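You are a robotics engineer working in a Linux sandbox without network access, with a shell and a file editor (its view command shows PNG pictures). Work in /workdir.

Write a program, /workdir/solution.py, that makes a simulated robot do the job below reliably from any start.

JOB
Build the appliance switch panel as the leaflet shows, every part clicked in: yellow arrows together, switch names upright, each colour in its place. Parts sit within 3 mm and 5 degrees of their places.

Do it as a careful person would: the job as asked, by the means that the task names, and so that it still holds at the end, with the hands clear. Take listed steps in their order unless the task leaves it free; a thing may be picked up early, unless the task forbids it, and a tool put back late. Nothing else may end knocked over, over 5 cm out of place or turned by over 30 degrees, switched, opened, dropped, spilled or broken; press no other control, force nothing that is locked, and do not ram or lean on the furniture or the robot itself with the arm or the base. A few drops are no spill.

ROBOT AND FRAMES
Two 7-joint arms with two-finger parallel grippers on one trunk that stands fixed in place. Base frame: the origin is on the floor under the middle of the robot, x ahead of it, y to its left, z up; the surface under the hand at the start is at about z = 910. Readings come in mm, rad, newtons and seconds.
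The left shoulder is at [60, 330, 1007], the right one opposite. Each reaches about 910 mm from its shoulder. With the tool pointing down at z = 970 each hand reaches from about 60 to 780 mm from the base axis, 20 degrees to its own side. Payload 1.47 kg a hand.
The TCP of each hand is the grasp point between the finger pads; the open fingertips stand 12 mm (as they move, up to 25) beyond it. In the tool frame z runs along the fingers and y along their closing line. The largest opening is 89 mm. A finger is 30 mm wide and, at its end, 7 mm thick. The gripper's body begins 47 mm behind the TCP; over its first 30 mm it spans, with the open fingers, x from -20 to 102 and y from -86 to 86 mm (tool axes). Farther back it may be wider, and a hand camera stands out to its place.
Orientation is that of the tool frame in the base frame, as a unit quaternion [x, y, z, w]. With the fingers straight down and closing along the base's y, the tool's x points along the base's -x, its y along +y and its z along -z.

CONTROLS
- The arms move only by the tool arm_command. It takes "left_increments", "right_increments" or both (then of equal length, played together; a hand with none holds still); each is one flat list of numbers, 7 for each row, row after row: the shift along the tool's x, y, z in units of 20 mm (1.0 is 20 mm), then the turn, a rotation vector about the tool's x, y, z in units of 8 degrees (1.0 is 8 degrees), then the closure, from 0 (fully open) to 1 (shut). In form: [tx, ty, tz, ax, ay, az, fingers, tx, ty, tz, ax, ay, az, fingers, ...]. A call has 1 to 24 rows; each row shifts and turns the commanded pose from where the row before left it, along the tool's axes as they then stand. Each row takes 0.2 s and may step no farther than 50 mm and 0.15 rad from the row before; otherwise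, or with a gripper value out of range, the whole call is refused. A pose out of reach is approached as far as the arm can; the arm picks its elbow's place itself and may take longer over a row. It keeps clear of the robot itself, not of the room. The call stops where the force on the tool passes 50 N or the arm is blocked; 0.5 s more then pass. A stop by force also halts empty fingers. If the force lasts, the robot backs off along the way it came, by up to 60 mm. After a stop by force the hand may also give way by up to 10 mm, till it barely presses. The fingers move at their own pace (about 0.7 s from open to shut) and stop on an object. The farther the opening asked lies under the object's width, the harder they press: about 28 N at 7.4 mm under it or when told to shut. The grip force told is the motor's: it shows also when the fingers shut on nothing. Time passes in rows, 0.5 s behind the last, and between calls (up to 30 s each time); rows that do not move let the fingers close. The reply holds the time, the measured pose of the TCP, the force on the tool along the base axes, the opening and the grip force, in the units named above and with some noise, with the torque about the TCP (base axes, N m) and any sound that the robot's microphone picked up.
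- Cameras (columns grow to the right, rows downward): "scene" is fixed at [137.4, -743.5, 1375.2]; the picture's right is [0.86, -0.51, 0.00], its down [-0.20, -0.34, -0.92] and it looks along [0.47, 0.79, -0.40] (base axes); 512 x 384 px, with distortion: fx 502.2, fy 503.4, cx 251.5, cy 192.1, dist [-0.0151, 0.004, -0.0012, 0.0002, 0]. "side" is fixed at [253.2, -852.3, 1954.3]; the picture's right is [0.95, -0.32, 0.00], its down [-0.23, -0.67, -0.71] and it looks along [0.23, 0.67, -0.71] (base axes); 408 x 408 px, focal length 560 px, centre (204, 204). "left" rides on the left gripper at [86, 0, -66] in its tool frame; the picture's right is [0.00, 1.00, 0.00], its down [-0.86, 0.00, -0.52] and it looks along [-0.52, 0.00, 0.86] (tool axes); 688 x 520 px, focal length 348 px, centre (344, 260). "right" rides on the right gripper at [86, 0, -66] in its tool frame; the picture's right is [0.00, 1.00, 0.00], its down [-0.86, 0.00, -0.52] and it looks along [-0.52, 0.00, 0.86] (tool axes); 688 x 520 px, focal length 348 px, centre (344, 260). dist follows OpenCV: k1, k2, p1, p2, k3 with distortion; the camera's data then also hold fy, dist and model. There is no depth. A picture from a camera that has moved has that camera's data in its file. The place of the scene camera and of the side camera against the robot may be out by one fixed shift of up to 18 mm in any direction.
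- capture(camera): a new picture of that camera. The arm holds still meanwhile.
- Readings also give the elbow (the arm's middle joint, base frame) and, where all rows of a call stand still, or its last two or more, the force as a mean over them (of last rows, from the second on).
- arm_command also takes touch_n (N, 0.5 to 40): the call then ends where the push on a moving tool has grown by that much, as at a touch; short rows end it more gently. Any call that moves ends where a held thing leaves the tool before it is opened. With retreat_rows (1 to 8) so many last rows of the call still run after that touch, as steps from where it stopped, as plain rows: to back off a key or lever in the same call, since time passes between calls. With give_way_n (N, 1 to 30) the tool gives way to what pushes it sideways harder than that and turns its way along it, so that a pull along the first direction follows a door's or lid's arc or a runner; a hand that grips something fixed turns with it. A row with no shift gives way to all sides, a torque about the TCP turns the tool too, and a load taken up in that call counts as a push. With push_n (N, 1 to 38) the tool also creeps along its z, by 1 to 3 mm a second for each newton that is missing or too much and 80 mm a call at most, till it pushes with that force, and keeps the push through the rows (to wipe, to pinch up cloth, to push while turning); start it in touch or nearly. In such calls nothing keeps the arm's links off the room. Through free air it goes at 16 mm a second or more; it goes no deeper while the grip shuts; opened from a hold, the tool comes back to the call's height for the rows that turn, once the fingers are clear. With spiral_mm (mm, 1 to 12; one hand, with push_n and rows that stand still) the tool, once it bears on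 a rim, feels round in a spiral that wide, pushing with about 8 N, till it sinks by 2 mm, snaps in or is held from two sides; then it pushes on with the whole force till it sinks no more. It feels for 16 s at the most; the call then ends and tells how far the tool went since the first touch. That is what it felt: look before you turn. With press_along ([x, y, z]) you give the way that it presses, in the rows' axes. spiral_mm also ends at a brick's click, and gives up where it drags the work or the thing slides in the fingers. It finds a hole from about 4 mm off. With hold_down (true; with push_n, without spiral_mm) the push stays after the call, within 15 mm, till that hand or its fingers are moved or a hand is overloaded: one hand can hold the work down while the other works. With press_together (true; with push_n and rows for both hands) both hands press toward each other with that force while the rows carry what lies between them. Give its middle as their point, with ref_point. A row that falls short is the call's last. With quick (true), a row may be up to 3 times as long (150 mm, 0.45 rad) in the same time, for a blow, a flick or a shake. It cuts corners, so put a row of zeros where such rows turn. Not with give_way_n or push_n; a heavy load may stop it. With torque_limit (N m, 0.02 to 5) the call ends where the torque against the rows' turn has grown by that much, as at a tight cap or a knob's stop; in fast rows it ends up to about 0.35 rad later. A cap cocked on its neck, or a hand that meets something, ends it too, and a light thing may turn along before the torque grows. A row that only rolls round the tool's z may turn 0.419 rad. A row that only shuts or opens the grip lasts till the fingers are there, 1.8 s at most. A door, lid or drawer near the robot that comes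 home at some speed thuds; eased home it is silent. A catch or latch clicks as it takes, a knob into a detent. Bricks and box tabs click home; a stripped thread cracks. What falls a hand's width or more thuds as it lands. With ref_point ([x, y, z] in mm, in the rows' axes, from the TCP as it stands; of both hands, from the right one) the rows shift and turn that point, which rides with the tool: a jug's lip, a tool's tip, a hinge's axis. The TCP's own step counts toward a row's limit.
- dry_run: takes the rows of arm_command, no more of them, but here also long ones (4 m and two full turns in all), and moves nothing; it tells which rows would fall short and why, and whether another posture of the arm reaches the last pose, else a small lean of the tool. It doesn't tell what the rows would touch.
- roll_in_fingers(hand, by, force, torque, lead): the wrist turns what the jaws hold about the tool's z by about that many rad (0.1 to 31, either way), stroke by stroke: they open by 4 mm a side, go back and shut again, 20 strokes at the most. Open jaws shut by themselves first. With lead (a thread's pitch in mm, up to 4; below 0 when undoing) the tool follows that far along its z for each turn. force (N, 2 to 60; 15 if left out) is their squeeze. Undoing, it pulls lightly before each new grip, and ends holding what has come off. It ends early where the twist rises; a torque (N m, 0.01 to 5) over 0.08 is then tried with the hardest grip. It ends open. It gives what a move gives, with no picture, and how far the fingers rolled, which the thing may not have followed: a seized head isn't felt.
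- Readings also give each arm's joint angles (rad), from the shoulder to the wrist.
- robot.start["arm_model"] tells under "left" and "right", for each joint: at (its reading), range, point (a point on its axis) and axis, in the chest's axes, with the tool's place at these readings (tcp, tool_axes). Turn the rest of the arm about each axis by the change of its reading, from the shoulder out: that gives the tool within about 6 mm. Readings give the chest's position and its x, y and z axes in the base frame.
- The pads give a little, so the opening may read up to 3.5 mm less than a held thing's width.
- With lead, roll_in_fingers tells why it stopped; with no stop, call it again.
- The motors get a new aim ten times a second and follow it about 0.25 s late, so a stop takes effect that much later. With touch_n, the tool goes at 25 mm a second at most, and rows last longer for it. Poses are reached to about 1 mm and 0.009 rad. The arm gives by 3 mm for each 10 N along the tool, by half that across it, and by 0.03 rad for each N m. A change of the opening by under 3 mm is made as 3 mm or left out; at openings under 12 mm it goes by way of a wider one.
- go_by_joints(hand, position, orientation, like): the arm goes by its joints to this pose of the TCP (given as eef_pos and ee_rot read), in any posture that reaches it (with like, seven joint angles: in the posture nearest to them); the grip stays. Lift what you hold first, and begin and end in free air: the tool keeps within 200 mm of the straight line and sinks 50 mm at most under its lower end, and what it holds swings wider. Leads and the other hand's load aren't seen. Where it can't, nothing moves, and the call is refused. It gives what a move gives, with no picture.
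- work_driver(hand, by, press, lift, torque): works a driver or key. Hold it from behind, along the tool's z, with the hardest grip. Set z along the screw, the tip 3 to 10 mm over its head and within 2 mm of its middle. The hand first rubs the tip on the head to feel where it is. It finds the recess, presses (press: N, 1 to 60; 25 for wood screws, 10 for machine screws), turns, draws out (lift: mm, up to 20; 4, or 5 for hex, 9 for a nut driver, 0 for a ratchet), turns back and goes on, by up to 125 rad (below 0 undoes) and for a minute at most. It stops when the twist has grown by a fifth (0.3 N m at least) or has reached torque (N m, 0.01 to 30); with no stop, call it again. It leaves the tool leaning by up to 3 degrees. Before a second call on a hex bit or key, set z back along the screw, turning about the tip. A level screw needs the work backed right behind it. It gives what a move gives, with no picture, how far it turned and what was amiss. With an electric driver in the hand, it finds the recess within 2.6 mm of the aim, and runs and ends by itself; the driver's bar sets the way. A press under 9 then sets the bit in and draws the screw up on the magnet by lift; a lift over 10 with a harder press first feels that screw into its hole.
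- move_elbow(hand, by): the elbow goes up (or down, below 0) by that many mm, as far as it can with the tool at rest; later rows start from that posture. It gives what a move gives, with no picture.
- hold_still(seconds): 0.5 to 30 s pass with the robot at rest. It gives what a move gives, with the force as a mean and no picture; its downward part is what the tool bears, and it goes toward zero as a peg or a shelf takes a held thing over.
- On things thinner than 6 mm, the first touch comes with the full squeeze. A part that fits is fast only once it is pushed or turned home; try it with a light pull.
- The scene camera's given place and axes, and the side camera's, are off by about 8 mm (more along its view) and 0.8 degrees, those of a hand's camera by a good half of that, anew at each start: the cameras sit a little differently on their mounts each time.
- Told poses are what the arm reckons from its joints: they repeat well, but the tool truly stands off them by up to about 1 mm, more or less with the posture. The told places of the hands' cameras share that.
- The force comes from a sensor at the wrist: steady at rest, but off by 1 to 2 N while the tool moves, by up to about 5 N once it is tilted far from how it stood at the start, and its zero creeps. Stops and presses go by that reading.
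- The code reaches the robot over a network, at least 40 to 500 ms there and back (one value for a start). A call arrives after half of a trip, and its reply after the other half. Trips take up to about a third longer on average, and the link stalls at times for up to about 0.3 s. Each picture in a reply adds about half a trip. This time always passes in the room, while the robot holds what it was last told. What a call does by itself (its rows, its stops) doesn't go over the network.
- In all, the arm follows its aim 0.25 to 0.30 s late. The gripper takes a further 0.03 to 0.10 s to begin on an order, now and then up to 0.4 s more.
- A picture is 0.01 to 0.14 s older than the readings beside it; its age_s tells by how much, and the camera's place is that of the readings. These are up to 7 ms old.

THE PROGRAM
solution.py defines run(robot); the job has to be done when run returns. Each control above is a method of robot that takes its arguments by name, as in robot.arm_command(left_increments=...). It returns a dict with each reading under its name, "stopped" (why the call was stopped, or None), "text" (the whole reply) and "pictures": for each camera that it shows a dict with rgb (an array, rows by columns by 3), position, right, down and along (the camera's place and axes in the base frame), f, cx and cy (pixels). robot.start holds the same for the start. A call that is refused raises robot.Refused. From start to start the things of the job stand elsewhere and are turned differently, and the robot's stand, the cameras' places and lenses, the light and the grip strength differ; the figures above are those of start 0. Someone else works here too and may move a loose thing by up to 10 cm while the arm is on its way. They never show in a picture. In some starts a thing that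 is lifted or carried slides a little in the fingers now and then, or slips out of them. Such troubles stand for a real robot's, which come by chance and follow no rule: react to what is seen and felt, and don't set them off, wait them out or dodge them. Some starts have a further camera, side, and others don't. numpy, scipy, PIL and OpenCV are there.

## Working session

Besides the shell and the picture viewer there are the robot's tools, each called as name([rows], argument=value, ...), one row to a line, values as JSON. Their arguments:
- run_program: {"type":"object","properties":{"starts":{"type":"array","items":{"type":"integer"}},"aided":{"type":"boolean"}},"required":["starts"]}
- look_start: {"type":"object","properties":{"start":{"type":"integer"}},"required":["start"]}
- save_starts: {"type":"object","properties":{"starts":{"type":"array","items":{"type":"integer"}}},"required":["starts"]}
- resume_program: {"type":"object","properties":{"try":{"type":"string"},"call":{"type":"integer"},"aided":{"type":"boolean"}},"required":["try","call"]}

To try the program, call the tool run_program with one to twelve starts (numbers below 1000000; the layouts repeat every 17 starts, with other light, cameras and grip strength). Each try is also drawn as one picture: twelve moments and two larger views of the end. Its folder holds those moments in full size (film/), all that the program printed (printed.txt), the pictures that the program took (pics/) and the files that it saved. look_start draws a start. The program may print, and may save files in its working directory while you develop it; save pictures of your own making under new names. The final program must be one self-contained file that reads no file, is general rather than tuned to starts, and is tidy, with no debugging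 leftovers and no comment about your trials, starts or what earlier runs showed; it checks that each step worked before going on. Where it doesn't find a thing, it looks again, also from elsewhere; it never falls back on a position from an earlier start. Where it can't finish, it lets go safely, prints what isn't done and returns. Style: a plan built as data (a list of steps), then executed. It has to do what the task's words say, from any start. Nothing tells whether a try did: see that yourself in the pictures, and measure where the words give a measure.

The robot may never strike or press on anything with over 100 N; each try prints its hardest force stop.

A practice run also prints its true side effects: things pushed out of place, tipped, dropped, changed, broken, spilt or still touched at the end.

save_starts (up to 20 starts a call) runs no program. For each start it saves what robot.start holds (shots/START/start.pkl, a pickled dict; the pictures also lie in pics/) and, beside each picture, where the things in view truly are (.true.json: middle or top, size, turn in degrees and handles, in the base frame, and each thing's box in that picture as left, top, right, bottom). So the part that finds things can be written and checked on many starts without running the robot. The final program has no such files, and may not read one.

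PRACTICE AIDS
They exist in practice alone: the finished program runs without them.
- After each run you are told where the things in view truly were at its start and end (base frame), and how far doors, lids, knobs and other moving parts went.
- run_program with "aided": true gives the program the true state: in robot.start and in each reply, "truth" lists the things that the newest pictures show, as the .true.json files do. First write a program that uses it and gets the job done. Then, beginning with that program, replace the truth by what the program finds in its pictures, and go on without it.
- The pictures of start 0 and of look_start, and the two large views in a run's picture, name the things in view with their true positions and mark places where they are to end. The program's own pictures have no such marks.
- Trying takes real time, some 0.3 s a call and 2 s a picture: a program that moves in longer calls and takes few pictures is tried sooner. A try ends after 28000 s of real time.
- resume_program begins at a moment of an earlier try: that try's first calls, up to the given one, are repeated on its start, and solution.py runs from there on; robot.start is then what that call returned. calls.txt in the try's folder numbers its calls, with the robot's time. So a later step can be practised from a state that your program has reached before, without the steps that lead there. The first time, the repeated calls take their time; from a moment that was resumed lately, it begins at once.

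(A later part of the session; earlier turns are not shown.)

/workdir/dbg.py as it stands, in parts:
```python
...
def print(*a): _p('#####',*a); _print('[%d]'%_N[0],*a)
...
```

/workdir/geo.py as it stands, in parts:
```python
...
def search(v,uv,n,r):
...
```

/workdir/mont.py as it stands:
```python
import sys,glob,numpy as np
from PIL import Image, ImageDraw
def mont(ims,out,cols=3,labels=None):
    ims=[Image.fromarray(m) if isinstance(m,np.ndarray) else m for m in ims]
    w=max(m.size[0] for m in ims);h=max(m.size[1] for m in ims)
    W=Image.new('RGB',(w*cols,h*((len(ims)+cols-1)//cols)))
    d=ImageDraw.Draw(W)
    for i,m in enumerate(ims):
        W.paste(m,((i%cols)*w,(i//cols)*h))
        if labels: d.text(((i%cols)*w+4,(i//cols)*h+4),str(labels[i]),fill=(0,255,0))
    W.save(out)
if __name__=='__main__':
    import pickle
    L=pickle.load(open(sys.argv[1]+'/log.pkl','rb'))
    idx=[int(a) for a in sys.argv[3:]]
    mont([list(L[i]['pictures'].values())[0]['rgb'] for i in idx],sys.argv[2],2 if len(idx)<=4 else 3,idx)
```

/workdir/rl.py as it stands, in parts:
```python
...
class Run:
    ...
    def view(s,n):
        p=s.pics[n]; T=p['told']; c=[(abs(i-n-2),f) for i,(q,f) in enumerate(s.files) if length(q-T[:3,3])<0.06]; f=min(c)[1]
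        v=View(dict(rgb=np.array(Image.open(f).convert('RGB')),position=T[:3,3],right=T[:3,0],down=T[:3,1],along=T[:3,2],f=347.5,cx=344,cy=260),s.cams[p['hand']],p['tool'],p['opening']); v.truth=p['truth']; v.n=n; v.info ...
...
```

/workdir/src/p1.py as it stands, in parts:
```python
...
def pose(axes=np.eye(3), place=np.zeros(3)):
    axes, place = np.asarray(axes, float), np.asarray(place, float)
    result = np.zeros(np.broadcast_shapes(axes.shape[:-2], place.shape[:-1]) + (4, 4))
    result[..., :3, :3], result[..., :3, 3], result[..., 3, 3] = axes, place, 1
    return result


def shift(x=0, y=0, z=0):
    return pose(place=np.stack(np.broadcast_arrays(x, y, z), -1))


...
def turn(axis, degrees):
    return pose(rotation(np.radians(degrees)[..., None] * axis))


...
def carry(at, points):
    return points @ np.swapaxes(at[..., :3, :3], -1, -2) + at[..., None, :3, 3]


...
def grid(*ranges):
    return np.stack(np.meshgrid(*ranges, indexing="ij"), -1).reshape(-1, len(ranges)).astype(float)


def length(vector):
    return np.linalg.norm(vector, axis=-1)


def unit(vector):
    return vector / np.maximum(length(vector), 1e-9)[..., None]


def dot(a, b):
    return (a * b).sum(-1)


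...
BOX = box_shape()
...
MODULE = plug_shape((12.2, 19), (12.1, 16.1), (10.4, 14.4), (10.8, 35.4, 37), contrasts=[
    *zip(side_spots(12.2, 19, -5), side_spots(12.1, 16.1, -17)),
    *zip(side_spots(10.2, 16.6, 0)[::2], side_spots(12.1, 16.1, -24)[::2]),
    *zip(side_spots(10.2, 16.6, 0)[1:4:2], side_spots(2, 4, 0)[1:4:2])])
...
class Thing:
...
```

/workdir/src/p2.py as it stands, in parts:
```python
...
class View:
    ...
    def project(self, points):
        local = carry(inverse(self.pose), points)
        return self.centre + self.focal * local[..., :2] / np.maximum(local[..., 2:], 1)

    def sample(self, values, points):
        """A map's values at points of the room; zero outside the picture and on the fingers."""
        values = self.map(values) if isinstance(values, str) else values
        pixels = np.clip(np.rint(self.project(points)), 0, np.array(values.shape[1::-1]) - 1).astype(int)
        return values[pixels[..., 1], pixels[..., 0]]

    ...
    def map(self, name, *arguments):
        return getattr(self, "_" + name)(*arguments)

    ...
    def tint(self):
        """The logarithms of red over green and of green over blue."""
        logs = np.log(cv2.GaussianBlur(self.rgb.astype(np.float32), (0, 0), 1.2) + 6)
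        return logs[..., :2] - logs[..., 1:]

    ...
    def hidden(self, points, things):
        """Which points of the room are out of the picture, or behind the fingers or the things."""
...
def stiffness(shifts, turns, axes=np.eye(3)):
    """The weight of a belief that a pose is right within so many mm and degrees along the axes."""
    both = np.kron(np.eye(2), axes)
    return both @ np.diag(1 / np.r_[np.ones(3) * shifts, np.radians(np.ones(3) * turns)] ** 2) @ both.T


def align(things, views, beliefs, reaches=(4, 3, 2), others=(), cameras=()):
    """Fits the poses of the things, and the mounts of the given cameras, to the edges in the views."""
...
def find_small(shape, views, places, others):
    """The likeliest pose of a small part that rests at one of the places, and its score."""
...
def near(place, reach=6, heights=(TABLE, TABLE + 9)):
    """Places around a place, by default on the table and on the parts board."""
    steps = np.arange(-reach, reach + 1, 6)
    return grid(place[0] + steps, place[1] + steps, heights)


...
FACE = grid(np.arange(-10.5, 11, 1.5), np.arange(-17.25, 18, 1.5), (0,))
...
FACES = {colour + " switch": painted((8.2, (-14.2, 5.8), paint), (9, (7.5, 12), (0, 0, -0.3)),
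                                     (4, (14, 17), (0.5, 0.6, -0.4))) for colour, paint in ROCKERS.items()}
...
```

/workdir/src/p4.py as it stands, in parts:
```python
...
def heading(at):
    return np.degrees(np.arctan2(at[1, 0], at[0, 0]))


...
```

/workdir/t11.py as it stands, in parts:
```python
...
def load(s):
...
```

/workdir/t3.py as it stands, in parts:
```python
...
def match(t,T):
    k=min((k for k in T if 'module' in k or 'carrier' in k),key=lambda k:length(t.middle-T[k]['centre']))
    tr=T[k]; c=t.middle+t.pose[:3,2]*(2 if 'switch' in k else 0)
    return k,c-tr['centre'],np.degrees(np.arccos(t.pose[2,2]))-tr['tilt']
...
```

View /workdir/start0/pics/000_side.png

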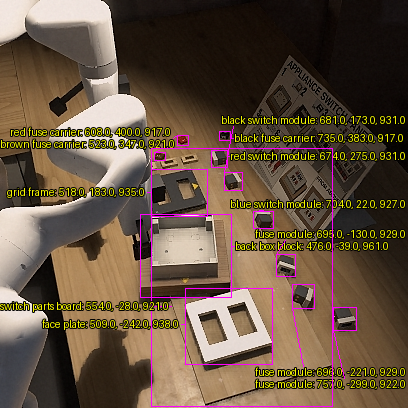

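```bash
cd /workdir; export OMP_NUM_THREADS=1 OPENBLAS_NUM_THREADS=1; python3 t38.py 2>&1 | cut -c1-260; ls runs | wc -l
```

```text
018_start8 83 insert grid frame grid fr arm [ 599.  -28. 1028.] -> [ 600.  -27. 1030.]  [('grid ', [600, -30, 1002], 0), ('grid ', [600, -30, 1026], 1)]
018_start8 410 set_down fuse module arm [325. 142. 995.] -> [327. 138. 962.]  [('fuse ', [297, 186, 927], 0), ('fuse ', [579, -63, 1050], 0)]
019_start35 175 pick blue switch arm [713. 103. 956.] -> [ 713.  103. 1001.]  [('blue ', [312, -159, 969], 91), ('blue ', [321, 171, 930], 0), ('blue ', [315, 159, 972], 4)]
026_start35 234 pick blue switch arm [321. 166. 964.] -> [ 321.  165. 1009.]  [('blue ', [636, -60, 1056], 0), ('blue ', [318, 156, 930], 0), ('blue ', [636, -63, 999], 0)]
026_start35 348 pick black switch arm [756.  39. 953.] -> [755.  39. 997.]  [('black', [795, -57, 921], 90)]
026_start49 323 set_down blue switch go_ [ 334.  167. 1078.] -> [334. 166. 988.]  [('blue ', [315, -39, 966], 89), ('blue ', [315, -42, 921], 90), ('blue ', [315, -42, 966], 89)]
028_start56 600 set_down fuse module go_ [ 292.  171. 1012.] -> [ 304.  157. 1061.] thud [('fuse ', [-15, 186, 753], 90)]
028_start57 456 insert black switch black go_ [ 316.  155. 1007.] -> [ 431.   76. 1097.] thud [('black', [12, 90, 759], 174)]
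028_start59 119 set_down red switch arm [ 327. -150.  990.] -> [ 328. -150.  961.]  [('red s', [621, 6, 1056], 0), ('red s', [315, -159, 975], 4), ('red s', [330, -141, 921], 90)]
028_start59 389 pick fuse module arm [317. 157. 961.] -> [ 318.  156. 1006.]  [('fuse ', [567, -42, 996], 0), ('fuse ', [327, 159, 927], 0), ('fuse ', [567, -42, 1053], 0)]
028_start59 555 insert fuse module fuse m arm [ 577.  -69. 1087.] -> [ 578.  -69. 1086.]  [('fuse ', [306, -144, 927], 83)]
028_start59 703 set_down fuse module go_ [ 335. -152. 1038.] -> [ 313.  -32. 1011.]  [('fuse ', [210, -171, 921], 90), ('fuse ', [576, -66, 1053], 0)]
028_start59 931 set_down brown fuse carrier arm [316. 159. 954.] -> [316. 159. 954.]  [('brown', [312, 168, 918], 81), ('brown', [315, 162, 924], 0)]
028_start60 556 insert fuse module fuse m go_ [ 319.  161. 1007.] -> [ 361.  136. 1032.]  [('fuse ', [366, 189, 927], 83), ('fuse ', [312, 282, 966], 90), ('fuse ', [312, 282, 921], 90)]
028_start60 689 pick fuse module arm [324. 300. 942.] -> [324. 300. 988.]  [('fuse ', [318, 285, 921], 90)]
65
```

```bash
cd /workdir; export OMP_NUM_THREADS=1 OPENBLAS_NUM_THREADS=1; ls runs | tr '\n' ' '; grep -n -B3 -A3 -e "-> .*TRUE blue" runs/028_start56/dbg.txt | cut -c1-250 | head -40; ls runs/028_start56 | head -30; du -sh runs; df -h /workdir | tail -1
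```

```text
002_start2 003_start0 004_start0 005_start8 006_start8 007_start8 008_start17 008_start18 008_start19 008_start20 008_start21 008_start22 008_start23 008_start24 008_start25 009_start26 009_start27 009_start28 009_start29 009_start30 009_start31 009_start32 009_start33 010_start8 011_start8 012_start8 013_start8 014_start8 015_start8 016_start8 017_start8 018_start8 019_start35 019_start37 019_start38 020_start35 021_start37 022_start37 023_start35 024_start37 025_start35 026_start34 026_start35 026_start36 026_start37 026_start38 026_start39 026_start41 026_start45 026_start47 026_start48 026_start49 026_start50 027_start41 027_start48 027_start49 027_start50 028_start52 028_start56 028_start57 028_start59 028_start60 028_start61 028_start62 028_start63 205- 419     c157 PIC 35
206- 422     c158 r go_   [663.   19.9 999.3] F [-0.4  0.   0.3] o 88.8   dq 0.00
207- 423     c159 PIC 36
208: 424   -> blue switch False  [664.2  51.7 930.7] z [0.11, 0.99, 0.0] agr [91.4 98.6] TRUE blue switch module d[-0.6  0.7 -0.3] tilt 90/90 yaw -63.2/-97.0
209- 424 next_move blue switch blue switch
210- 426   MOVE blue switch up left cost 0.8 w 38/52  tilt 52 -> -38 [315. 160. 947.]
211- 426 pick blue switch
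--
238- 488     c182 l go_   [315.1 127.1 997. ] F [-0.3 -0.4 -0.4] o 52.1   dq 0.09
239- 490     c183 l arm 2  [315.3 127.2 997.1] F [ 0.  -0.1 -0.2] o 88.8   
240- 491     c184 PIC 40
241: 491   -> fuse module True  [315.8 160.5 929. ] z [0.01, 0.02, 1.0] agr [76.8 92.3] TRUE blue switch module d[-0.2 -0.4  1. ] tilt 1/0 yaw 38.6/39.0
242- 491 inspect 
243- 494     c185 l go_   [ 372.8  267.8 1079.6] F [-0.1 -0.2  0. ] o 88.8   dq 0.04
244- 496     c186 l go_   [ 346.9  401.7 1161.5] F [ 0.2  0.  -0.3] o 88.8   dq 0.00
--
419- 857     c328 l go_   [351.4 168.4 990.6] F [-0.1  0.1 -0.2] o 88.8   dq 0.06
420- 859     c329 l go_   [361.8 167.2 988.5] F [-0.1  0.  -0.4] o 88.8   dq 0.10
421- 860     c330 PIC 85
422: 860   -> blue switch False  [328.4 173.2 945.3] z [-0.21, 0.09, 0.97] agr [29.4 41.7] TRUE blue switch module d[ 10.  -40.7  17.2] tilt 13/0 yaw 13.9/36.0
423- 860 ##### Setback: the blue switch is not where it was.
424- 860 let_go
425- 863     c331 l arm 3  [ 361.4  167.8 1028.4] F [ 0.1 -0.1 -0.3] o 88.8   
--
527-1093     c418 r go_   [ 363.   185.8 1034.3] F [-0.3 -0.2 -0.3] o 88.8   dq 0.04
528-1095     c419 r go_   [362.5 185.9 984.3] F [-0.3 -0.4 -0.1] o 88.8   dq 0.05
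529-1096     c420 PIC 115
530:1097   -> blue switch True  [318.1 214.7 927.8] z [0.01, -0.01, 1.0] agr [97.  93.3] TRUE blue switch module d[ 0.1  0.6 -0.2] tilt 1/0 yaw 35.8/36.0
531-1097 next_move blue switch blue switch
532-1097   MOVE blue switch HOME right cost 0.0 w 38/50  tilt 1 -> -0 [ 440.6  -71.6 1014.5]
533-1097 pick blue switch
calls.txt
dbg.txt
film
film.png
ov_005_survey.jpg
ov_006_survey.jpg
ov_015_survey.jpg
ov_016_survey.jpg
ov_020_box.jpg
ov_021_box.jpg
ov_022_box.jpg
ov_023_insp.jpg
ov_024_insp.jpg
ov_025_pick.jpg
ov_026_hold.jpg
ov_027_insp.jpg
ov_028_insp.jpg
ov_029_pick.jpg
ov_030_hold.jpg
ov_031_insp.jpg
ov_032_insp.jpg
ov_033_pick.jpg
ov_034_hold.jpg
ov_035_insp.jpg
ov_036_insp.jpg
ov_037_pick.jpg
ov_038_hold.jpg
ov_039_insp.jpg
ov_040_insp.jpg
ov_041_insp.jpg
3.9G	runs
/dev/vda        252G  5.4G   76G   7% /
```

```bash
cd /workdir; export OMP_NUM_THREADS=1 OPENBLAS_NUM_THREADS=1; cat > t41.py <<'E'
from rl import *
import re,os
out=[]
for d in sorted(glob.glob('runs/02[678]*'))[int(sys.argv[1])::2]:
    try: R=Run(d[5:])
    except Exception as e: continue
    pics=[]
    for l in open(d+'/dbg.txt'):
        m=re.search(r'PIC (\d+)',l)
        if m: pics.append(int(m[1]))
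        m=re.search(r'-> (.*?) (True|False) +\[([^\]]*)\] z \[([^\]]*)\] agr \[([^\]]*)\] TRUE (.*module) d\[([^\]]*)\] tilt (\d+)/(\d+) yaw (\S+)/(\S+)',l)
        if m and length(np.array(m[7].split(),float))<4:
            mid=np.array(m[3].split(),float); z=np.array(eval(m[4]))
            try: V=[R.view(i) for i in pics[-2:]]
            except Exception as e: continue
            if not any(dot(unit(v.pose[:3,3]-mid),z)>0.15 for v in V): continue
            if z[2]>0.95:
                t=Thing(MODULE,shift(*mid)@turn(Z,float(m[10]))@pose(place=-MODULE.middle)); align([t],V,[stiffness(2,4)],(4,3,2))
            else:
                low=mid[2]-12
                t=find_small(MODULE,V,near(mid,0,(910,919)),[])[0]
                if dot(t.pose[:3,2],z)<0.9: continue
            S=[]
            for v in V:
                sight=v.pose[:3,3]-t.pose[:3,3]; px=(dot(unit(sight),t.pose[:3,2])-0.2)*(v.focal/length(sight))**2
                if px>0 and v.hidden(carry(t.pose,FACE),[]).mean()<0.1:
                    c=np.dstack([v.tint(),v.map('shade')[...,1]])
                    S.append((px,v.n,[v.sample(c,carry(t.pose@turn(Z,y),FACE)) for y in(0,180)],[v.sample(v.rgb,carry(t.pose,FACE))]))
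            if S: out.append((d[5:],m[6],m[1],heading(t.pose),float(m[11]),z[2],S))
    print(d,len(out),flush=True)
pickle.dump(out,open('v/faces%s.pkl'%sys.argv[1],'wb'))
E
(python3 t41.py 0 > /tmp/f0.txt 2>&1 &) ; timeout 500 python3 t41.py 1 | tail -2; sleep 10; tail -2 /tmp/f0.txt
```

```text
  File "<string>", line 761, in gaps
ValueError: need at least one array to concatenateTraceback (most recent call last):
  File "/workdir/t41.py", line 21, in <module>
    t=find_small(MODULE,V,near(mid,0,(910,919)),[])[0]
      ~~~~~~~~~~^^^^^^^^^^^^^^^^^^^^^^^^^^^^^^^^^^^
  File "<string>", line 591, in find_small
  File "<string>", line 574, in credit
  File "<string>", line 761, in gaps
ValueError: need at least one array to concatenate
```

```bash
cd /workdir; export OMP_NUM_THREADS=1 OPENBLAS_NUM_THREADS=1; sed -i 's/(910,919)),\[\])/(910,919)),[TABLE_TOP])/' t41.py; (python3 t41.py 0 > /tmp/f0.txt 2>&1 &) ; timeout 500 python3 t41.py 1 | tail -2; sleep 15; tail -2 /tmp/f0.txt
```

```text
runs/028_start61 118
runs/028_start63 134
runs/028_start60 151
runs/028_start62 164
```

```bash
cd /workdir; export OMP_NUM_THREADS=1 OPENBLAS_NUM_THREADS=1; cat > t42.py <<'E'
from rl import *
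D=pickle.load(open('v/faces0.pkl','rb'))+pickle.load(open('v/faces1.pkl','rb'))
opts=[(n,y) for n in FACES for y in(0,1)]
def old(S):
    M=np.zeros(8)
    for px,n,C,_ in S:
        for i,(nm,y) in enumerate(opts):
            g=C[y]-FACES[nm]; M[i]+=px*np.mean(np.abs(g-np.median(g,0))*(1,1,.6))
    return M
def scaled(S,al=(1,.6,.35,.2),cap=9):
    M=np.zeros(8)
    for px,n,C,_ in S:
        for i,(nm,y) in enumerate(opts):
            g=C[y]-np.multiply.outer(al,FACES[nm]); M[i]+=min(px,cap)*np.mean(np.abs(g-np.median(g,1,keepdims=True))*(1,1,.6),(1,2)).min()
    return M
def corr(S,cap=9,p=1,w=(1,1,.6)):
    M=np.zeros(8)
    for px,n,C,_ in S:
        for i,(nm,y) in enumerate(opts):
            a=((C[y]-C[y].mean(0))*w).ravel(); b=((FACES[nm]-FACES[nm].mean(0))*w).ravel()
            M[i]-=min(px,cap)*unit(a)@unit(b)*np.std(a)**p
    return M/sum(min(s[0],cap)*np.std((s[2][0]-s[2][0].mean(0))*w)**p for s in S)
def test(f,name,single=False,show=True):
    bad=[];mar=[]
    for run,true,said,yaw,tyaw,z,S0 in D:
      for S in ([[s] for s in S0] if single else [S0]):
        W=sum(s[0] for s in S)
        if W<.7: continue
        M=f(S); nm,y=opts[M.argmin()]
        ok=np.array([n in true and (z<.95 or 'fuse' in n or np.cos(np.radians(yaw+180*y-tyaw))>0) for n,y in opts])
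        m=(M[~ok].min()-M[ok].min())/np.ptp(M); mar.append(m)
        if m<0.06: bad.append((run,[s[1] for s in S],true[:6],nm[:5],y,'W%.1f m%.2f'%(W,m)))
    print(name,'single' if single else '',len(mar),'wrong',np.sum(np.array(mar)<0),'pct',np.percentile(mar,[1,5,20,50]).round(2).tolist())
    if show:
        for b in bad: print('    ',b)
if __name__=='__main__':
  for s in(False,True):
    test(old,'old',s); test(scaled,'scaled',s); test(corr,'corr',s); test(lambda S:corr(S,w=(1,1,.4)),'corr.4',s)
E
python3 t42.py
```

```text
old  283 wrong 4 pct [-0.08, 0.09, 0.19, 0.23]
     ('026_start34', [50], 'black ', 'black', 1, 'W0.8 m0.04')
     ('026_start41', [62, 63], 'red sw', 'black', 0, 'W5.5 m-0.20')
     ('028_start60', [40], 'black ', 'black', 1, 'W0.8 m0.06')
     ('028_start62', [48, 49], 'black ', 'black', 1, 'W3.7 m0.03')
     ('026_start48', [77, 78], 'black ', 'black', 1, 'W2.5 m0.03')
     ('027_start48', [28], 'red sw', 'red s', 1, 'W0.8 m0.03')
     ('028_start56', [27], 'red sw', 'fuse ', 0, 'W0.7 m-0.07')
     ('028_start56', [39, 40], 'blue s', 'fuse ', 0, 'W5.5 m-0.11')
     ('028_start59', [72, 73], 'black ', 'black', 0, 'W6.4 m0.01')
     ('028_start63', [34], 'blue s', 'black', 1, 'W3.0 m-0.19')
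scaled  283 wrong 0 pct [0.22, 0.3, 0.39, 0.52]
corr  283 wrong 1 pct [0.25, 0.36, 0.4, 0.48]
     ('028_start63', [34], 'blue s', 'black', 1, 'W3.0 m-0.01')
corr.4  283 wrong 1 pct [0.21, 0.36, 0.4, 0.48]
     ('028_start63', [34], 'blue s', 'black', 1, 'W3.0 m-0.04')
old single 422 wrong 11 pct [-0.51, 0.06, 0.18, 0.23]
     ('026_start34', [50], 'black ', 'black', 1, 'W0.8 m0.04')
     ('026_start41', [62], 'red sw', 'fuse ', 1, 'W3.7 m-0.66')
     ('026_start47', [30], 'red sw', 'fuse ', 1, 'W0.7 m-0.75')
     ('026_start47', [42], 'blue s', 'fuse ', 0, 'W0.8 m-0.30')
     ('028_start57', [33], 'red sw', 'black', 0, 'W0.9 m-0.63')
     ('028_start60', [40], 'black ', 'black', 1, 'W0.8 m0.06')
     ('028_start62', [32], 'red sw', 'black', 0, 'W1.1 m-0.57')
     ('028_start62', [37], 'blue s', 'blue ', 0, 'W1.2 m0.03')
     ('028_start62', [48], 'black ', 'black', 1, 'W3.0 m0.02')
     ('028_start62', [52], 'black ', 'black', 0, 'W1.1 m0.03')
     ('026_start35', [37], 'red sw', 'red s', 0, 'W4.1 m0.03')
     ('026_start48', [77], 'black ', 'black', 1, 'W2.5 m0.03')
     ('026_start48', [105], 'fuse m', 'fuse ', 0, 'W1.0 m0.04')
     ('027_start48', [28], 'red sw', 'red s', 1, 'W0.8 m0.03')
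     ('028_start56', [27], 'red sw', 'fuse ', 0, 'W0.7 m-0.07')
     ('028_start56', [40], 'blue s', 'fuse ', 0, 'W4.2 m-0.27')
     ('028_start56', [52], 'black ', 'black', 1, 'W1.2 m0.05')
     ('028_start56', [119], 'black ', 'black', 1, 'W1.2 m0.02')
     ('028_start59', [65], 'red sw', 'fuse ', 0, 'W2.0 m-0.82')
     ('028_start59', [72], 'black ', 'black', 1, 'W4.5 m-0.10')
     ('028_start61', [31], 'red sw', 'black', 0, 'W4.6 m-0.24')
     ('028_start63', [34], 'blue s', 'black', 1, 'W3.0 m-0.19')
scaled single 422 wrong 7 pct [-0.06, 0.24, 0.37, 0.51]
     ('026_start41', [70], 'fuse m', 'blue ', 1, 'W1.1 m-0.07')
     ('026_start41', [121], 'fuse m', 'blue ', 1, 'W1.1 m-0.08')
     ('026_start47', [30], 'red sw', 'fuse ', 1, 'W0.7 m-0.11')
     ('026_start47', [42], 'blue s', 'fuse ', 0, 'W0.8 m-0.05')
     ('028_start60', [155], 'fuse m', 'blue ', 1, 'W0.9 m-0.01')
     ('028_start62', [52], 'black ', 'black', 0, 'W1.1 m0.03')
     ('028_start59', [65], 'red sw', 'black', 0, 'W2.0 m-0.18')
     ('028_start59', [72], 'black ', 'black', 1, 'W4.5 m-0.19')
     ('028_start59', [120], 'fuse m', 'fuse ', 0, 'W1.5 m0.06')
corr single 422 wrong 6 pct [-0.02, 0.28, 0.39, 0.47]
     ('026_start41', [70], 'fuse m', 'blue ', 1, 'W1.1 m-0.34')
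     ('026_start41', [121], 'fuse m', 'blue ', 1, 'W1.1 m-0.30')
     ('026_start47', [42], 'blue s', 'black', 0, 'W0.8 m-0.02')
     ('028_start59', [27], 'fuse m', 'fuse ', 1, 'W1.2 m0.02')
     ('028_start59', [72], 'black ', 'black', 1, 'W4.5 m-0.29')
     ('028_start59', [120], 'fuse m', 'blue ', 1, 'W1.5 m-0.04')
     ('028_start63', [34], 'blue s', 'black', 1, 'W3.0 m-0.01')
corr.4 single 422 wrong 4 pct [0.03, 0.3, 0.39, 0.47]
     ('026_start41', [70], 'fuse m', 'blue ', 1, 'W1.1 m-0.47')
     ('026_start41', [121], 'fuse m', 'blue ', 1, 'W1.1 m-0.44')
     ('028_start60', [155], 'fuse m', 'fuse ', 0, 'W0.9 m0.03')
     ('028_start59', [27], 'fuse m', 'fuse ', 1, 'W1.2 m0.04')
     ('028_start59', [120], 'fuse m', 'blue ', 1, 'W1.5 m-0.23')
     ('028_start63', [34], 'blue s', 'black', 1, 'W3.0 m-0.04')
```

```bash
cd /workdir; export OMP_NUM_THREADS=1 OPENBLAS_NUM_THREADS=1; cat > t43.py <<'E'
from t42 import *
rows=[]
for run,true,said,yaw,tyaw,z,S in D:
    W=sum(s[0] for s in S)
    if W<2: continue
    M=scaled(S); C=corr(S)
    ok=np.array([n in true and (z<.95 or 'fuse' in n or np.cos(np.radians(yaw+180*y-tyaw))>0) for n,y in opts])
    rows.append(((M[~ok].min()-M[ok].min()),run,[s[1] for s in S],true[:6],W,(M[~ok].min()-M[ok].min())/np.ptp(M),M[ok].min()/M[~ok].min(),-C[ok].min(),-C[~ok].min(),S))
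rows.sort(key=lambda r:r[0])
ims=[]
for r in rows[:24]:
    print('%.3f'%r[0],*r[1:4],'W %.1f m %.2f ratio %.2f corr %.2f/%.2f'%r[4:9])
    im=np.zeros((24,34,3),np.uint8)
    for i,s in enumerate(r[-1]): im[:,16*i:16*i+15]=s[3][0].reshape(15,24,3).transpose(1,0,2)
    ims.append(cv2.resize(im,None,fx=5,fy=5,interpolation=0))
cv2.imwrite('v/m.png',np.vstack([np.hstack(ims[i:i+6]) for i in range(0,24,6)])[...,::-1])
print(np.percentile([r[0] for r in rows],[1,5,20,50]).round(3).tolist(),np.percentile([r[6] for r in rows],[99,95,80,50]).round(3).tolist())
# single view wrong answers
for run,true,said,yaw,tyaw,z,S0 in D:
  for s in S0:
    M=scaled([s]); ok=np.array([n in true and (z<.95 or 'fuse' in n or np.cos(np.radians(yaw+180*y-tyaw))>0) for n,y in opts])
    if M[~ok].min()<M[ok].min() and s[0]>.4: print(run,s[1],'px %.1f gap %.3f ratio %.2f'%(s[0],M[ok].min()-M[~ok].min(),M[~ok].min()/M[ok].min()))
E
python3 t43.py
```

```text
0.010 028_start63 [34] blue s W 3.0 m 0.17 ratio 0.97 corr 0.32/0.32
0.017 026_start41 [70, 71] fuse m W 2.0 m 0.24 ratio 0.88 corr 0.46/0.30
0.019 026_start48 [77, 78] black  W 2.5 m 0.24 ratio 0.90 corr 0.50/0.32
0.024 028_start62 [48, 49] black  W 3.7 m 0.22 ratio 0.90 corr 0.53/0.31
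0.029 028_start59 [119, 120] fuse m W 4.1 m 0.22 ratio 0.91 corr 0.51/0.35
0.032 028_start59 [72, 73] black  W 6.4 m 0.17 ratio 0.96 corr 0.50/0.44
0.033 028_start63 [83] fuse m W 2.2 m 0.31 ratio 0.82 corr 0.68/0.51
0.035 026_start41 [180, 181] fuse m W 3.2 m 0.29 ratio 0.83 corr 0.70/0.42
0.035 028_start56 [48] fuse m W 2.3 m 0.47 ratio 0.87 corr 0.54/0.22
0.035 026_start41 [126] fuse m W 2.2 m 0.37 ratio 0.80 corr 0.70/0.39
0.036 026_start35 [152] fuse m W 2.5 m 0.34 ratio 0.79 corr 0.75/0.42
0.037 028_start52 [194] fuse m W 2.8 m 0.32 ratio 0.79 corr 0.77/0.41
0.038 028_start52 [163] fuse m W 2.8 m 0.34 ratio 0.78 corr 0.77/0.41
0.040 028_start61 [51] black  W 2.4 m 0.28 ratio 0.85 corr 0.69/0.59
0.040 028_start52 [132] fuse m W 2.8 m 0.35 ratio 0.77 corr 0.76/0.42
0.040 028_start56 [41, 42] fuse m W 2.8 m 0.31 ratio 0.84 corr 0.73/0.42
0.042 028_start56 [51, 52] black  W 2.9 m 0.40 ratio 0.86 corr 0.61/0.46
0.043 028_start60 [154, 155] fuse m W 3.2 m 0.31 ratio 0.78 corr 0.75/0.51
0.044 026_start35 [144, 145] fuse m W 3.2 m 0.33 ratio 0.78 corr 0.73/0.45
0.044 028_start52 [256] fuse m W 2.8 m 0.37 ratio 0.74 corr 0.79/0.41
0.044 028_start52 [225] fuse m W 2.8 m 0.37 ratio 0.75 corr 0.79/0.42
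0.045 026_start36 [75] fuse m W 2.6 m 0.39 ratio 0.68 corr 0.83/0.41
0.045 028_start52 [101] fuse m W 2.8 m 0.37 ratio 0.75 corr 0.77/0.40
0.045 028_start59 [26, 27] fuse m W 3.9 m 0.30 ratio 0.88 corr 0.62/0.44
[0.02, 0.037, 0.057, 0.16] [0.905, 0.852, 0.732, 0.592]
026_start41 70 px 1.1 gap 0.002 ratio 0.97
026_start41 121 px 1.1 gap 0.003 ratio 0.96
026_start47 30 px 0.7 gap 0.001 ratio 0.98
026_start47 42 px 0.8 gap 0.001 ratio 0.99
028_start60 155 px 0.9 gap 0.000 ratio 0.99
028_start59 65 px 2.0 gap 0.006 ratio 0.98
028_start59 72 px 4.5 gap 0.025 ratio 0.95
```

View /workdir/v/m.png

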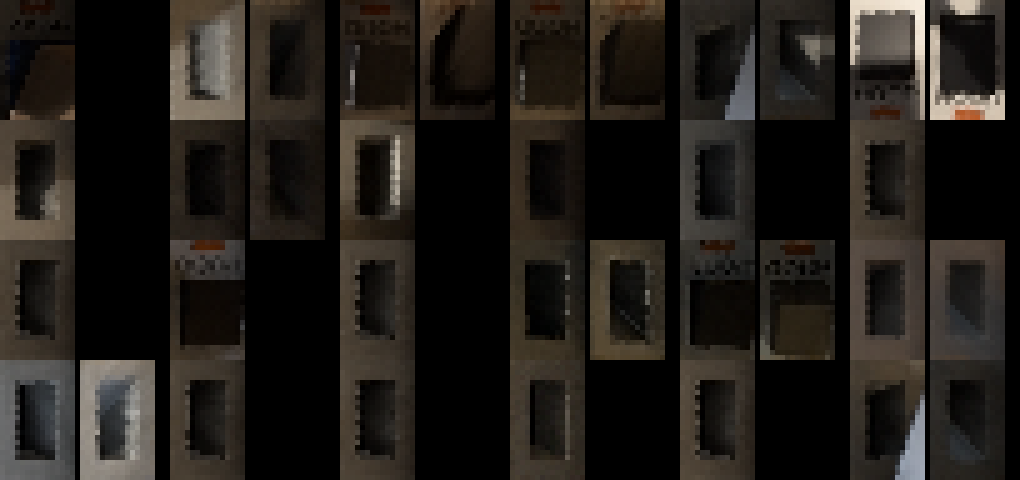

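```bash
cd /workdir; export OMP_NUM_THREADS=1 OPENBLAS_NUM_THREADS=1; cat > t44.py <<'E'
from t42 import *
def var(cap,w,al):
    def f(S):
        M=np.zeros(8)
        for px,n,C,_ in S:
            for i,(nm,y) in enumerate(opts):
                g=C[y]-np.multiply.outer(al,FACES[nm]); M[i]+=min(px,cap)*np.mean(np.abs(g-np.median(g,1,keepdims=True))*w,(1,2)).min()
        return M
    return f
for cap in(9,2):
 for w in((1,1,.6),(1,1,.3),(1,1,1)):
  for al in((1,.6,.35,.2),(1,.7,.5,.35,.22,.12)):
    f=var(cap,w,al); r={0:[],1:[]}
    for run,true,said,yaw,tyaw,z,S0 in D:
      ok=np.array([n in true and (z<.95 or 'fuse' in n or np.cos(np.radians(yaw+180*y-tyaw))>0) for n,y in opts])
      for k,S in [(1,[s]) for s in S0]+([(0,S0)] if z>.95 else []):
        if sum(s[0] for s in S)>.7: M=f(S); r[k].append(M[ok].min()/M[~ok].min())
    print(cap,w,len(al),'single worst',np.sort(r[1])[-3:].round(3).tolist(),'standing',len(r[0]),np.sort(r[0])[-6:].round(2).tolist(),'median %.2f'%np.median(r[0]))
E
python3 t44.py
```

```text
9 (1, 1, 0.6) 4 single worst [1.032, 1.039, 1.05] standing 109 [0.8, 0.81, 0.81, 0.85, 0.86, 0.96] median 0.56
9 (1, 1, 0.6) 6 single worst [1.057, 1.067, 1.074] standing 109 [0.8, 0.8, 0.82, 0.85, 0.85, 0.96] median 0.56
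9 (1, 1, 0.3) 4 single worst [1.051, 1.058, 1.113] standing 109 [0.8, 0.82, 0.82, 0.86, 0.87, 0.94] median 0.57
9 (1, 1, 0.3) 6 single worst [1.101, 1.11, 1.112] standing 109 [0.81, 0.82, 0.82, 0.86, 0.86, 0.94] median 0.56
9 (1, 1, 1) 4 single worst [1.027, 1.032, 1.088] standing 109 [0.8, 0.81, 0.83, 0.85, 0.86, 0.97] median 0.57
9 (1, 1, 1) 6 single worst [1.044, 1.05, 1.091] standing 109 [0.8, 0.81, 0.85, 0.85, 0.85, 0.98] median 0.57
2 (1, 1, 0.6) 4 single worst [1.032, 1.039, 1.05] standing 109 [0.78, 0.81, 0.82, 0.86, 0.88, 0.9] median 0.58
2 (1, 1, 0.6) 6 single worst [1.057, 1.067, 1.074] standing 109 [0.78, 0.81, 0.83, 0.86, 0.87, 0.9] median 0.58
2 (1, 1, 0.3) 4 single worst [1.051, 1.058, 1.113] standing 109 [0.8, 0.81, 0.81, 0.87, 0.89, 0.91] median 0.59
2 (1, 1, 0.3) 6 single worst [1.101, 1.11, 1.112] standing 109 [0.79, 0.81, 0.82, 0.87, 0.89, 0.91] median 0.58
2 (1, 1, 1) 4 single worst [1.027, 1.032, 1.088] standing 109 [0.78, 0.81, 0.85, 0.86, 0.88, 0.91] median 0.59
2 (1, 1, 1) 6 single worst [1.044, 1.05, 1.091] standing 109 [0.78, 0.81, 0.86, 0.86, 0.87, 0.91] median 0.59
```

```bash
cd /workdir; export OMP_NUM_THREADS=1 OPENBLAS_NUM_THREADS=1; cat > t45.py <<'E'
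from rl import *
import re,os
for d in sorted(glob.glob('runs/028*')+glob.glob('runs/026*')):
    try: R=Run(d[5:])
    except Exception: continue
    ns=sorted(int(f.split('ov_')[1][:3]) for f in glob.glob(d+'/ov_0[0-2]*_box.jpg'))
    V=[R.view(n) for n in ns]
    l=[l for l in open(d+'/dbg.txt') if re.match(r'\s*\d+   box',l)]
    if not l: continue
    m=re.search(r'box \[([^\]]*)\].* yaw (\S+)/(\S+)',l[0]); t=Thing(BOX,shift(*np.array(m[1].split(),float))@turn(Z,float(m[2]))); align([t],V,[stiffness(2,2)],(6,4,3,2))
    out=[]
    for v in V:
        o=[]
        for y in(0,90,180,270):
            sp=carry(t.pose@turn(Z,y),BOX.arrows); h=~v.hidden(sp,[t]); o.append('%.2f/%d'%(np.sum(v.sample('yellow',sp)*h),h.sum()))
        out.append(' '.join(o))
    print(d[5:],m[2],m[3],' | '.join(out))
E
python3 t45.py
```

```text
026_start34 165.0 165.0 0.00/4 0.00/4 0.00/4 0.00/4 | 0.00/4 0.00/8 0.00/8 0.00/4 | 0.00/4 0.00/4 0.00/8 0.00/8 | 0.00/4 0.00/4 0.00/4 0.00/6 | 2.00/8 0.00/8 0.00/4 0.00/4
026_start35 -88.9 -89.0 0.00/4 0.00/4 0.00/8 0.00/4 | 1.95/8 0.00/8 0.00/4 0.00/4
026_start36 174.0 174.0 0.00/4 0.00/4 0.00/4 0.00/8 | 1.43/8 0.00/8 0.00/4 0.00/4
026_start37 -2.4 -3.0 0.00/4 0.00/8 0.00/8 0.00/4 | 0.00/6 0.00/4 0.00/4 0.00/8 | 1.00/6 0.00/8 0.00/4 0.00/4
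026_start41 165.5 166.0 0.00/4 0.00/4 0.00/4 0.00/8 | 0.00/4 0.00/8 0.00/8 0.00/4 | 1.62/8 0.00/4 0.00/4 0.00/4
026_start47 -89.9 -90.0 0.00/4 0.00/4 0.00/8 0.00/4 | 1.81/8 0.00/8 0.00/4 0.00/4
026_start48 166.1 166.0 1.00/6 0.00/4 0.00/4 0.00/8 | 0.00/4 0.00/8 0.00/8 0.00/4
026_start49 -86.1 -86.0 0.00/4 0.00/6 0.00/8 0.00/4 | 1.78/8 0.00/6 0.00/4 0.00/4
026_start50 -4.8 -5.0 0.00/4 0.00/4 0.00/4 0.00/4 | 2.00/8 0.00/4 0.00/4 0.00/8
028_start52 -88.9 -89.0 0.00/4 0.00/4 0.00/8 0.00/4 | 1.86/8 0.00/8 0.00/4 0.00/4
028_start56 92.5 92.0 0.00/4 0.00/4 0.00/4 0.00/4 | 0.00/4 0.00/4 0.00/8 0.00/8 | 1.89/8 0.00/4 0.00/4 0.00/8
028_start57 -175.0 -175.0 0.00/4 0.00/4 0.00/4 0.00/4 | 0.00/4 0.00/8 0.00/6 0.00/4 | 0.00/4 0.00/4 0.00/8 0.00/6 | 0.00/4 0.00/4 0.00/4 0.00/4 | 2.00/8 0.00/8 0.00/4 0.00/4
028_start59 -70.2 -70.0 0.00/4 0.00/4 0.00/8 0.00/4 | 1.93/8 0.00/6 0.00/4 0.00/4
028_start60 173.0 173.0 0.00/6 0.00/4 0.00/4 0.00/8 | 0.00/4 0.00/8 0.00/6 0.00/4 | 0.00/4 0.00/4 0.00/4 0.00/4 | 2.00/8 0.00/6 0.00/4 0.00/4
028_start61 0.2 0.0 0.00/4 0.00/8 0.00/8 0.00/4 | 0.00/6 0.00/4 0.00/4 0.00/8 | 2.00/8 0.00/8 0.00/4 0.00/4
028_start62 -83.6 -84.0 0.00/4 0.00/4 0.00/8 0.00/4 | 2.00/8 0.00/4 0.00/4 0.00/4
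028_start63 -87.4 -87.0 0.00/4 0.00/4 0.00/8 0.00/4 | 1.97/8 0.00/8 0.00/4 0.00/4
```

```bash
cd /workdir; export OMP_NUM_THREADS=1 OPENBLAS_NUM_THREADS=1; cat > t46.py <<'E'
from rl import *
import re
ims=[]
for name in('028_start57','028_start60'):
    R=Run(name); d=R.d
    ns=sorted(int(f.split('ov_')[1][:3]) for f in glob.glob(d+'/ov_0[0-2]*_box.jpg')); V=[R.view(n) for n in ns]
    l=[l for l in open(d+'/dbg.txt') if re.match(r'\s*\d+   box',l)]
    m=re.search(r'box \[([^\]]*)\].* yaw (\S+)/(\S+)',l[0]); t=Thing(BOX,shift(*np.array(m[1].split(),float))@turn(Z,float(m[2]))); align([t],V,[stiffness(2,2)],(6,4,3,2))
    for v in (V[0],V[1],V[-1]):
        im=v.rgb.copy(); sp=carry(t.pose,BOX.arrows)
        for q,h in zip(v.project(sp),v.hidden(sp,[t])): cv2.circle(im,tuple(int(x) for x in q),2,(255,0,0) if h else (0,255,0),-1)
        ims.append(im[30:430,130:560])
cv2.imwrite('v/m.png',np.vstack([np.hstack(ims[:3]),np.hstack(ims[3:])])[...,::-1])
E
python3 t46.py
```

```text
(no output)
```

View /workdir/v/m.png

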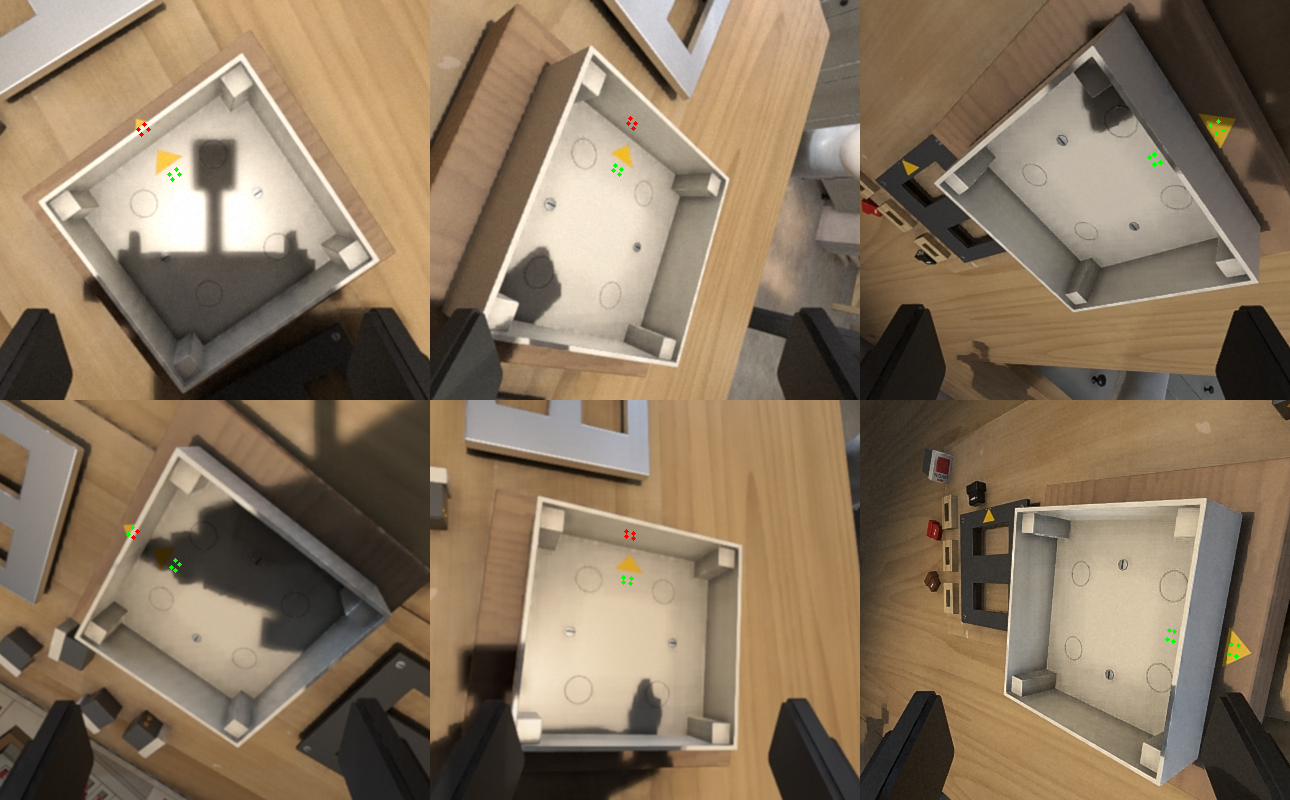

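```bash
cd /workdir; export OMP_NUM_THREADS=1 OPENBLAS_NUM_THREADS=1; cat > t47.py <<'E'
from rl import *
import re
for name in('028_start57','028_start60','028_start61','026_start34'):
    R=Run(name); d=R.d
    ns=sorted(int(f.split('ov_')[1][:3]) for f in glob.glob(d+'/ov_0[0-2]*_box.jpg')); V=[R.view(n) for n in ns]
    l=[l for l in open(d+'/dbg.txt') if re.match(r'\s*\d+   box',l)]
    m=re.search(r'box \[([^\]]*)\].* yaw (\S+)/(\S+)',l[0]); t=Thing(BOX,shift(*np.array(m[1].split(),float))@turn(Z,float(m[2]))); align([t],V,[stiffness(2,2)],(6,4,3,2))
    for v in V:
        G=grid(np.arange(-15,16),np.arange(35,70),(-42,)); P=carry(t.pose,G); y=v.sample('yellow',P)*~v.hidden(P,[t]); k=y>0.5*y.max()
        if y.max()>0.05: print(name,v.n,'%.2f'%y.max(),G[k].mean(0),G[k].min(0),G[k].max(0))
E
python3 t47.py
```

```text
028_start57 20 0.46 [  0.1  56.  -42. ] [ -7.  53. -42.] [  7.  61. -42.]
028_start57 21 0.50 [  0.1  56.2 -42. ] [ -7.  52. -42.] [  7.  62. -42.]
028_start57 22 0.50 [  0.2  56.8 -42. ] [ -6.  53. -42.] [  7.  62. -42.]
028_start57 23 0.50 [ -0.3  56.2 -42. ] [ -8.  53. -42.] [  7.  62. -42.]
028_start60 20 0.50 [  0.4  55.7 -42. ] [ -7.  52. -42.] [  8.  62. -42.]
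028_start60 21 0.50 [  0.2  56.4 -42. ] [ -7.  53. -42.] [  8.  62. -42.]
028_start60 22 0.50 [  0.6  57.2 -42. ] [ -5.  54. -42.] [  7.  63. -42.]
028_start61 20 0.50 [  0.1  56.4 -42. ] [ -7.  53. -42.] [  7.  62. -42.]
028_start61 21 0.50 [ -0.   55.8 -42. ] [ -8.  52. -42.] [  8.  62. -42.]
026_start34 20 0.50 [ -0.   55.9 -42. ] [ -8.  52. -42.] [  8.  62. -42.]
026_start34 21 0.50 [  0.7  56.6 -42. ] [ -8.  53. -42.] [  9.  63. -42.]
026_start34 22 0.50 [ -0.   56.8 -42. ] [ -8.  53. -42.] [  8.  63. -42.]
026_start34 23 0.50 [ -0.7  55.6 -42. ] [ -9.  52. -42.] [  8.  62. -42.]
026_start34 24 0.50 [  1.1  53.6 -42. ] [ -7.  52. -42.] [ 10.  55. -42.]
```

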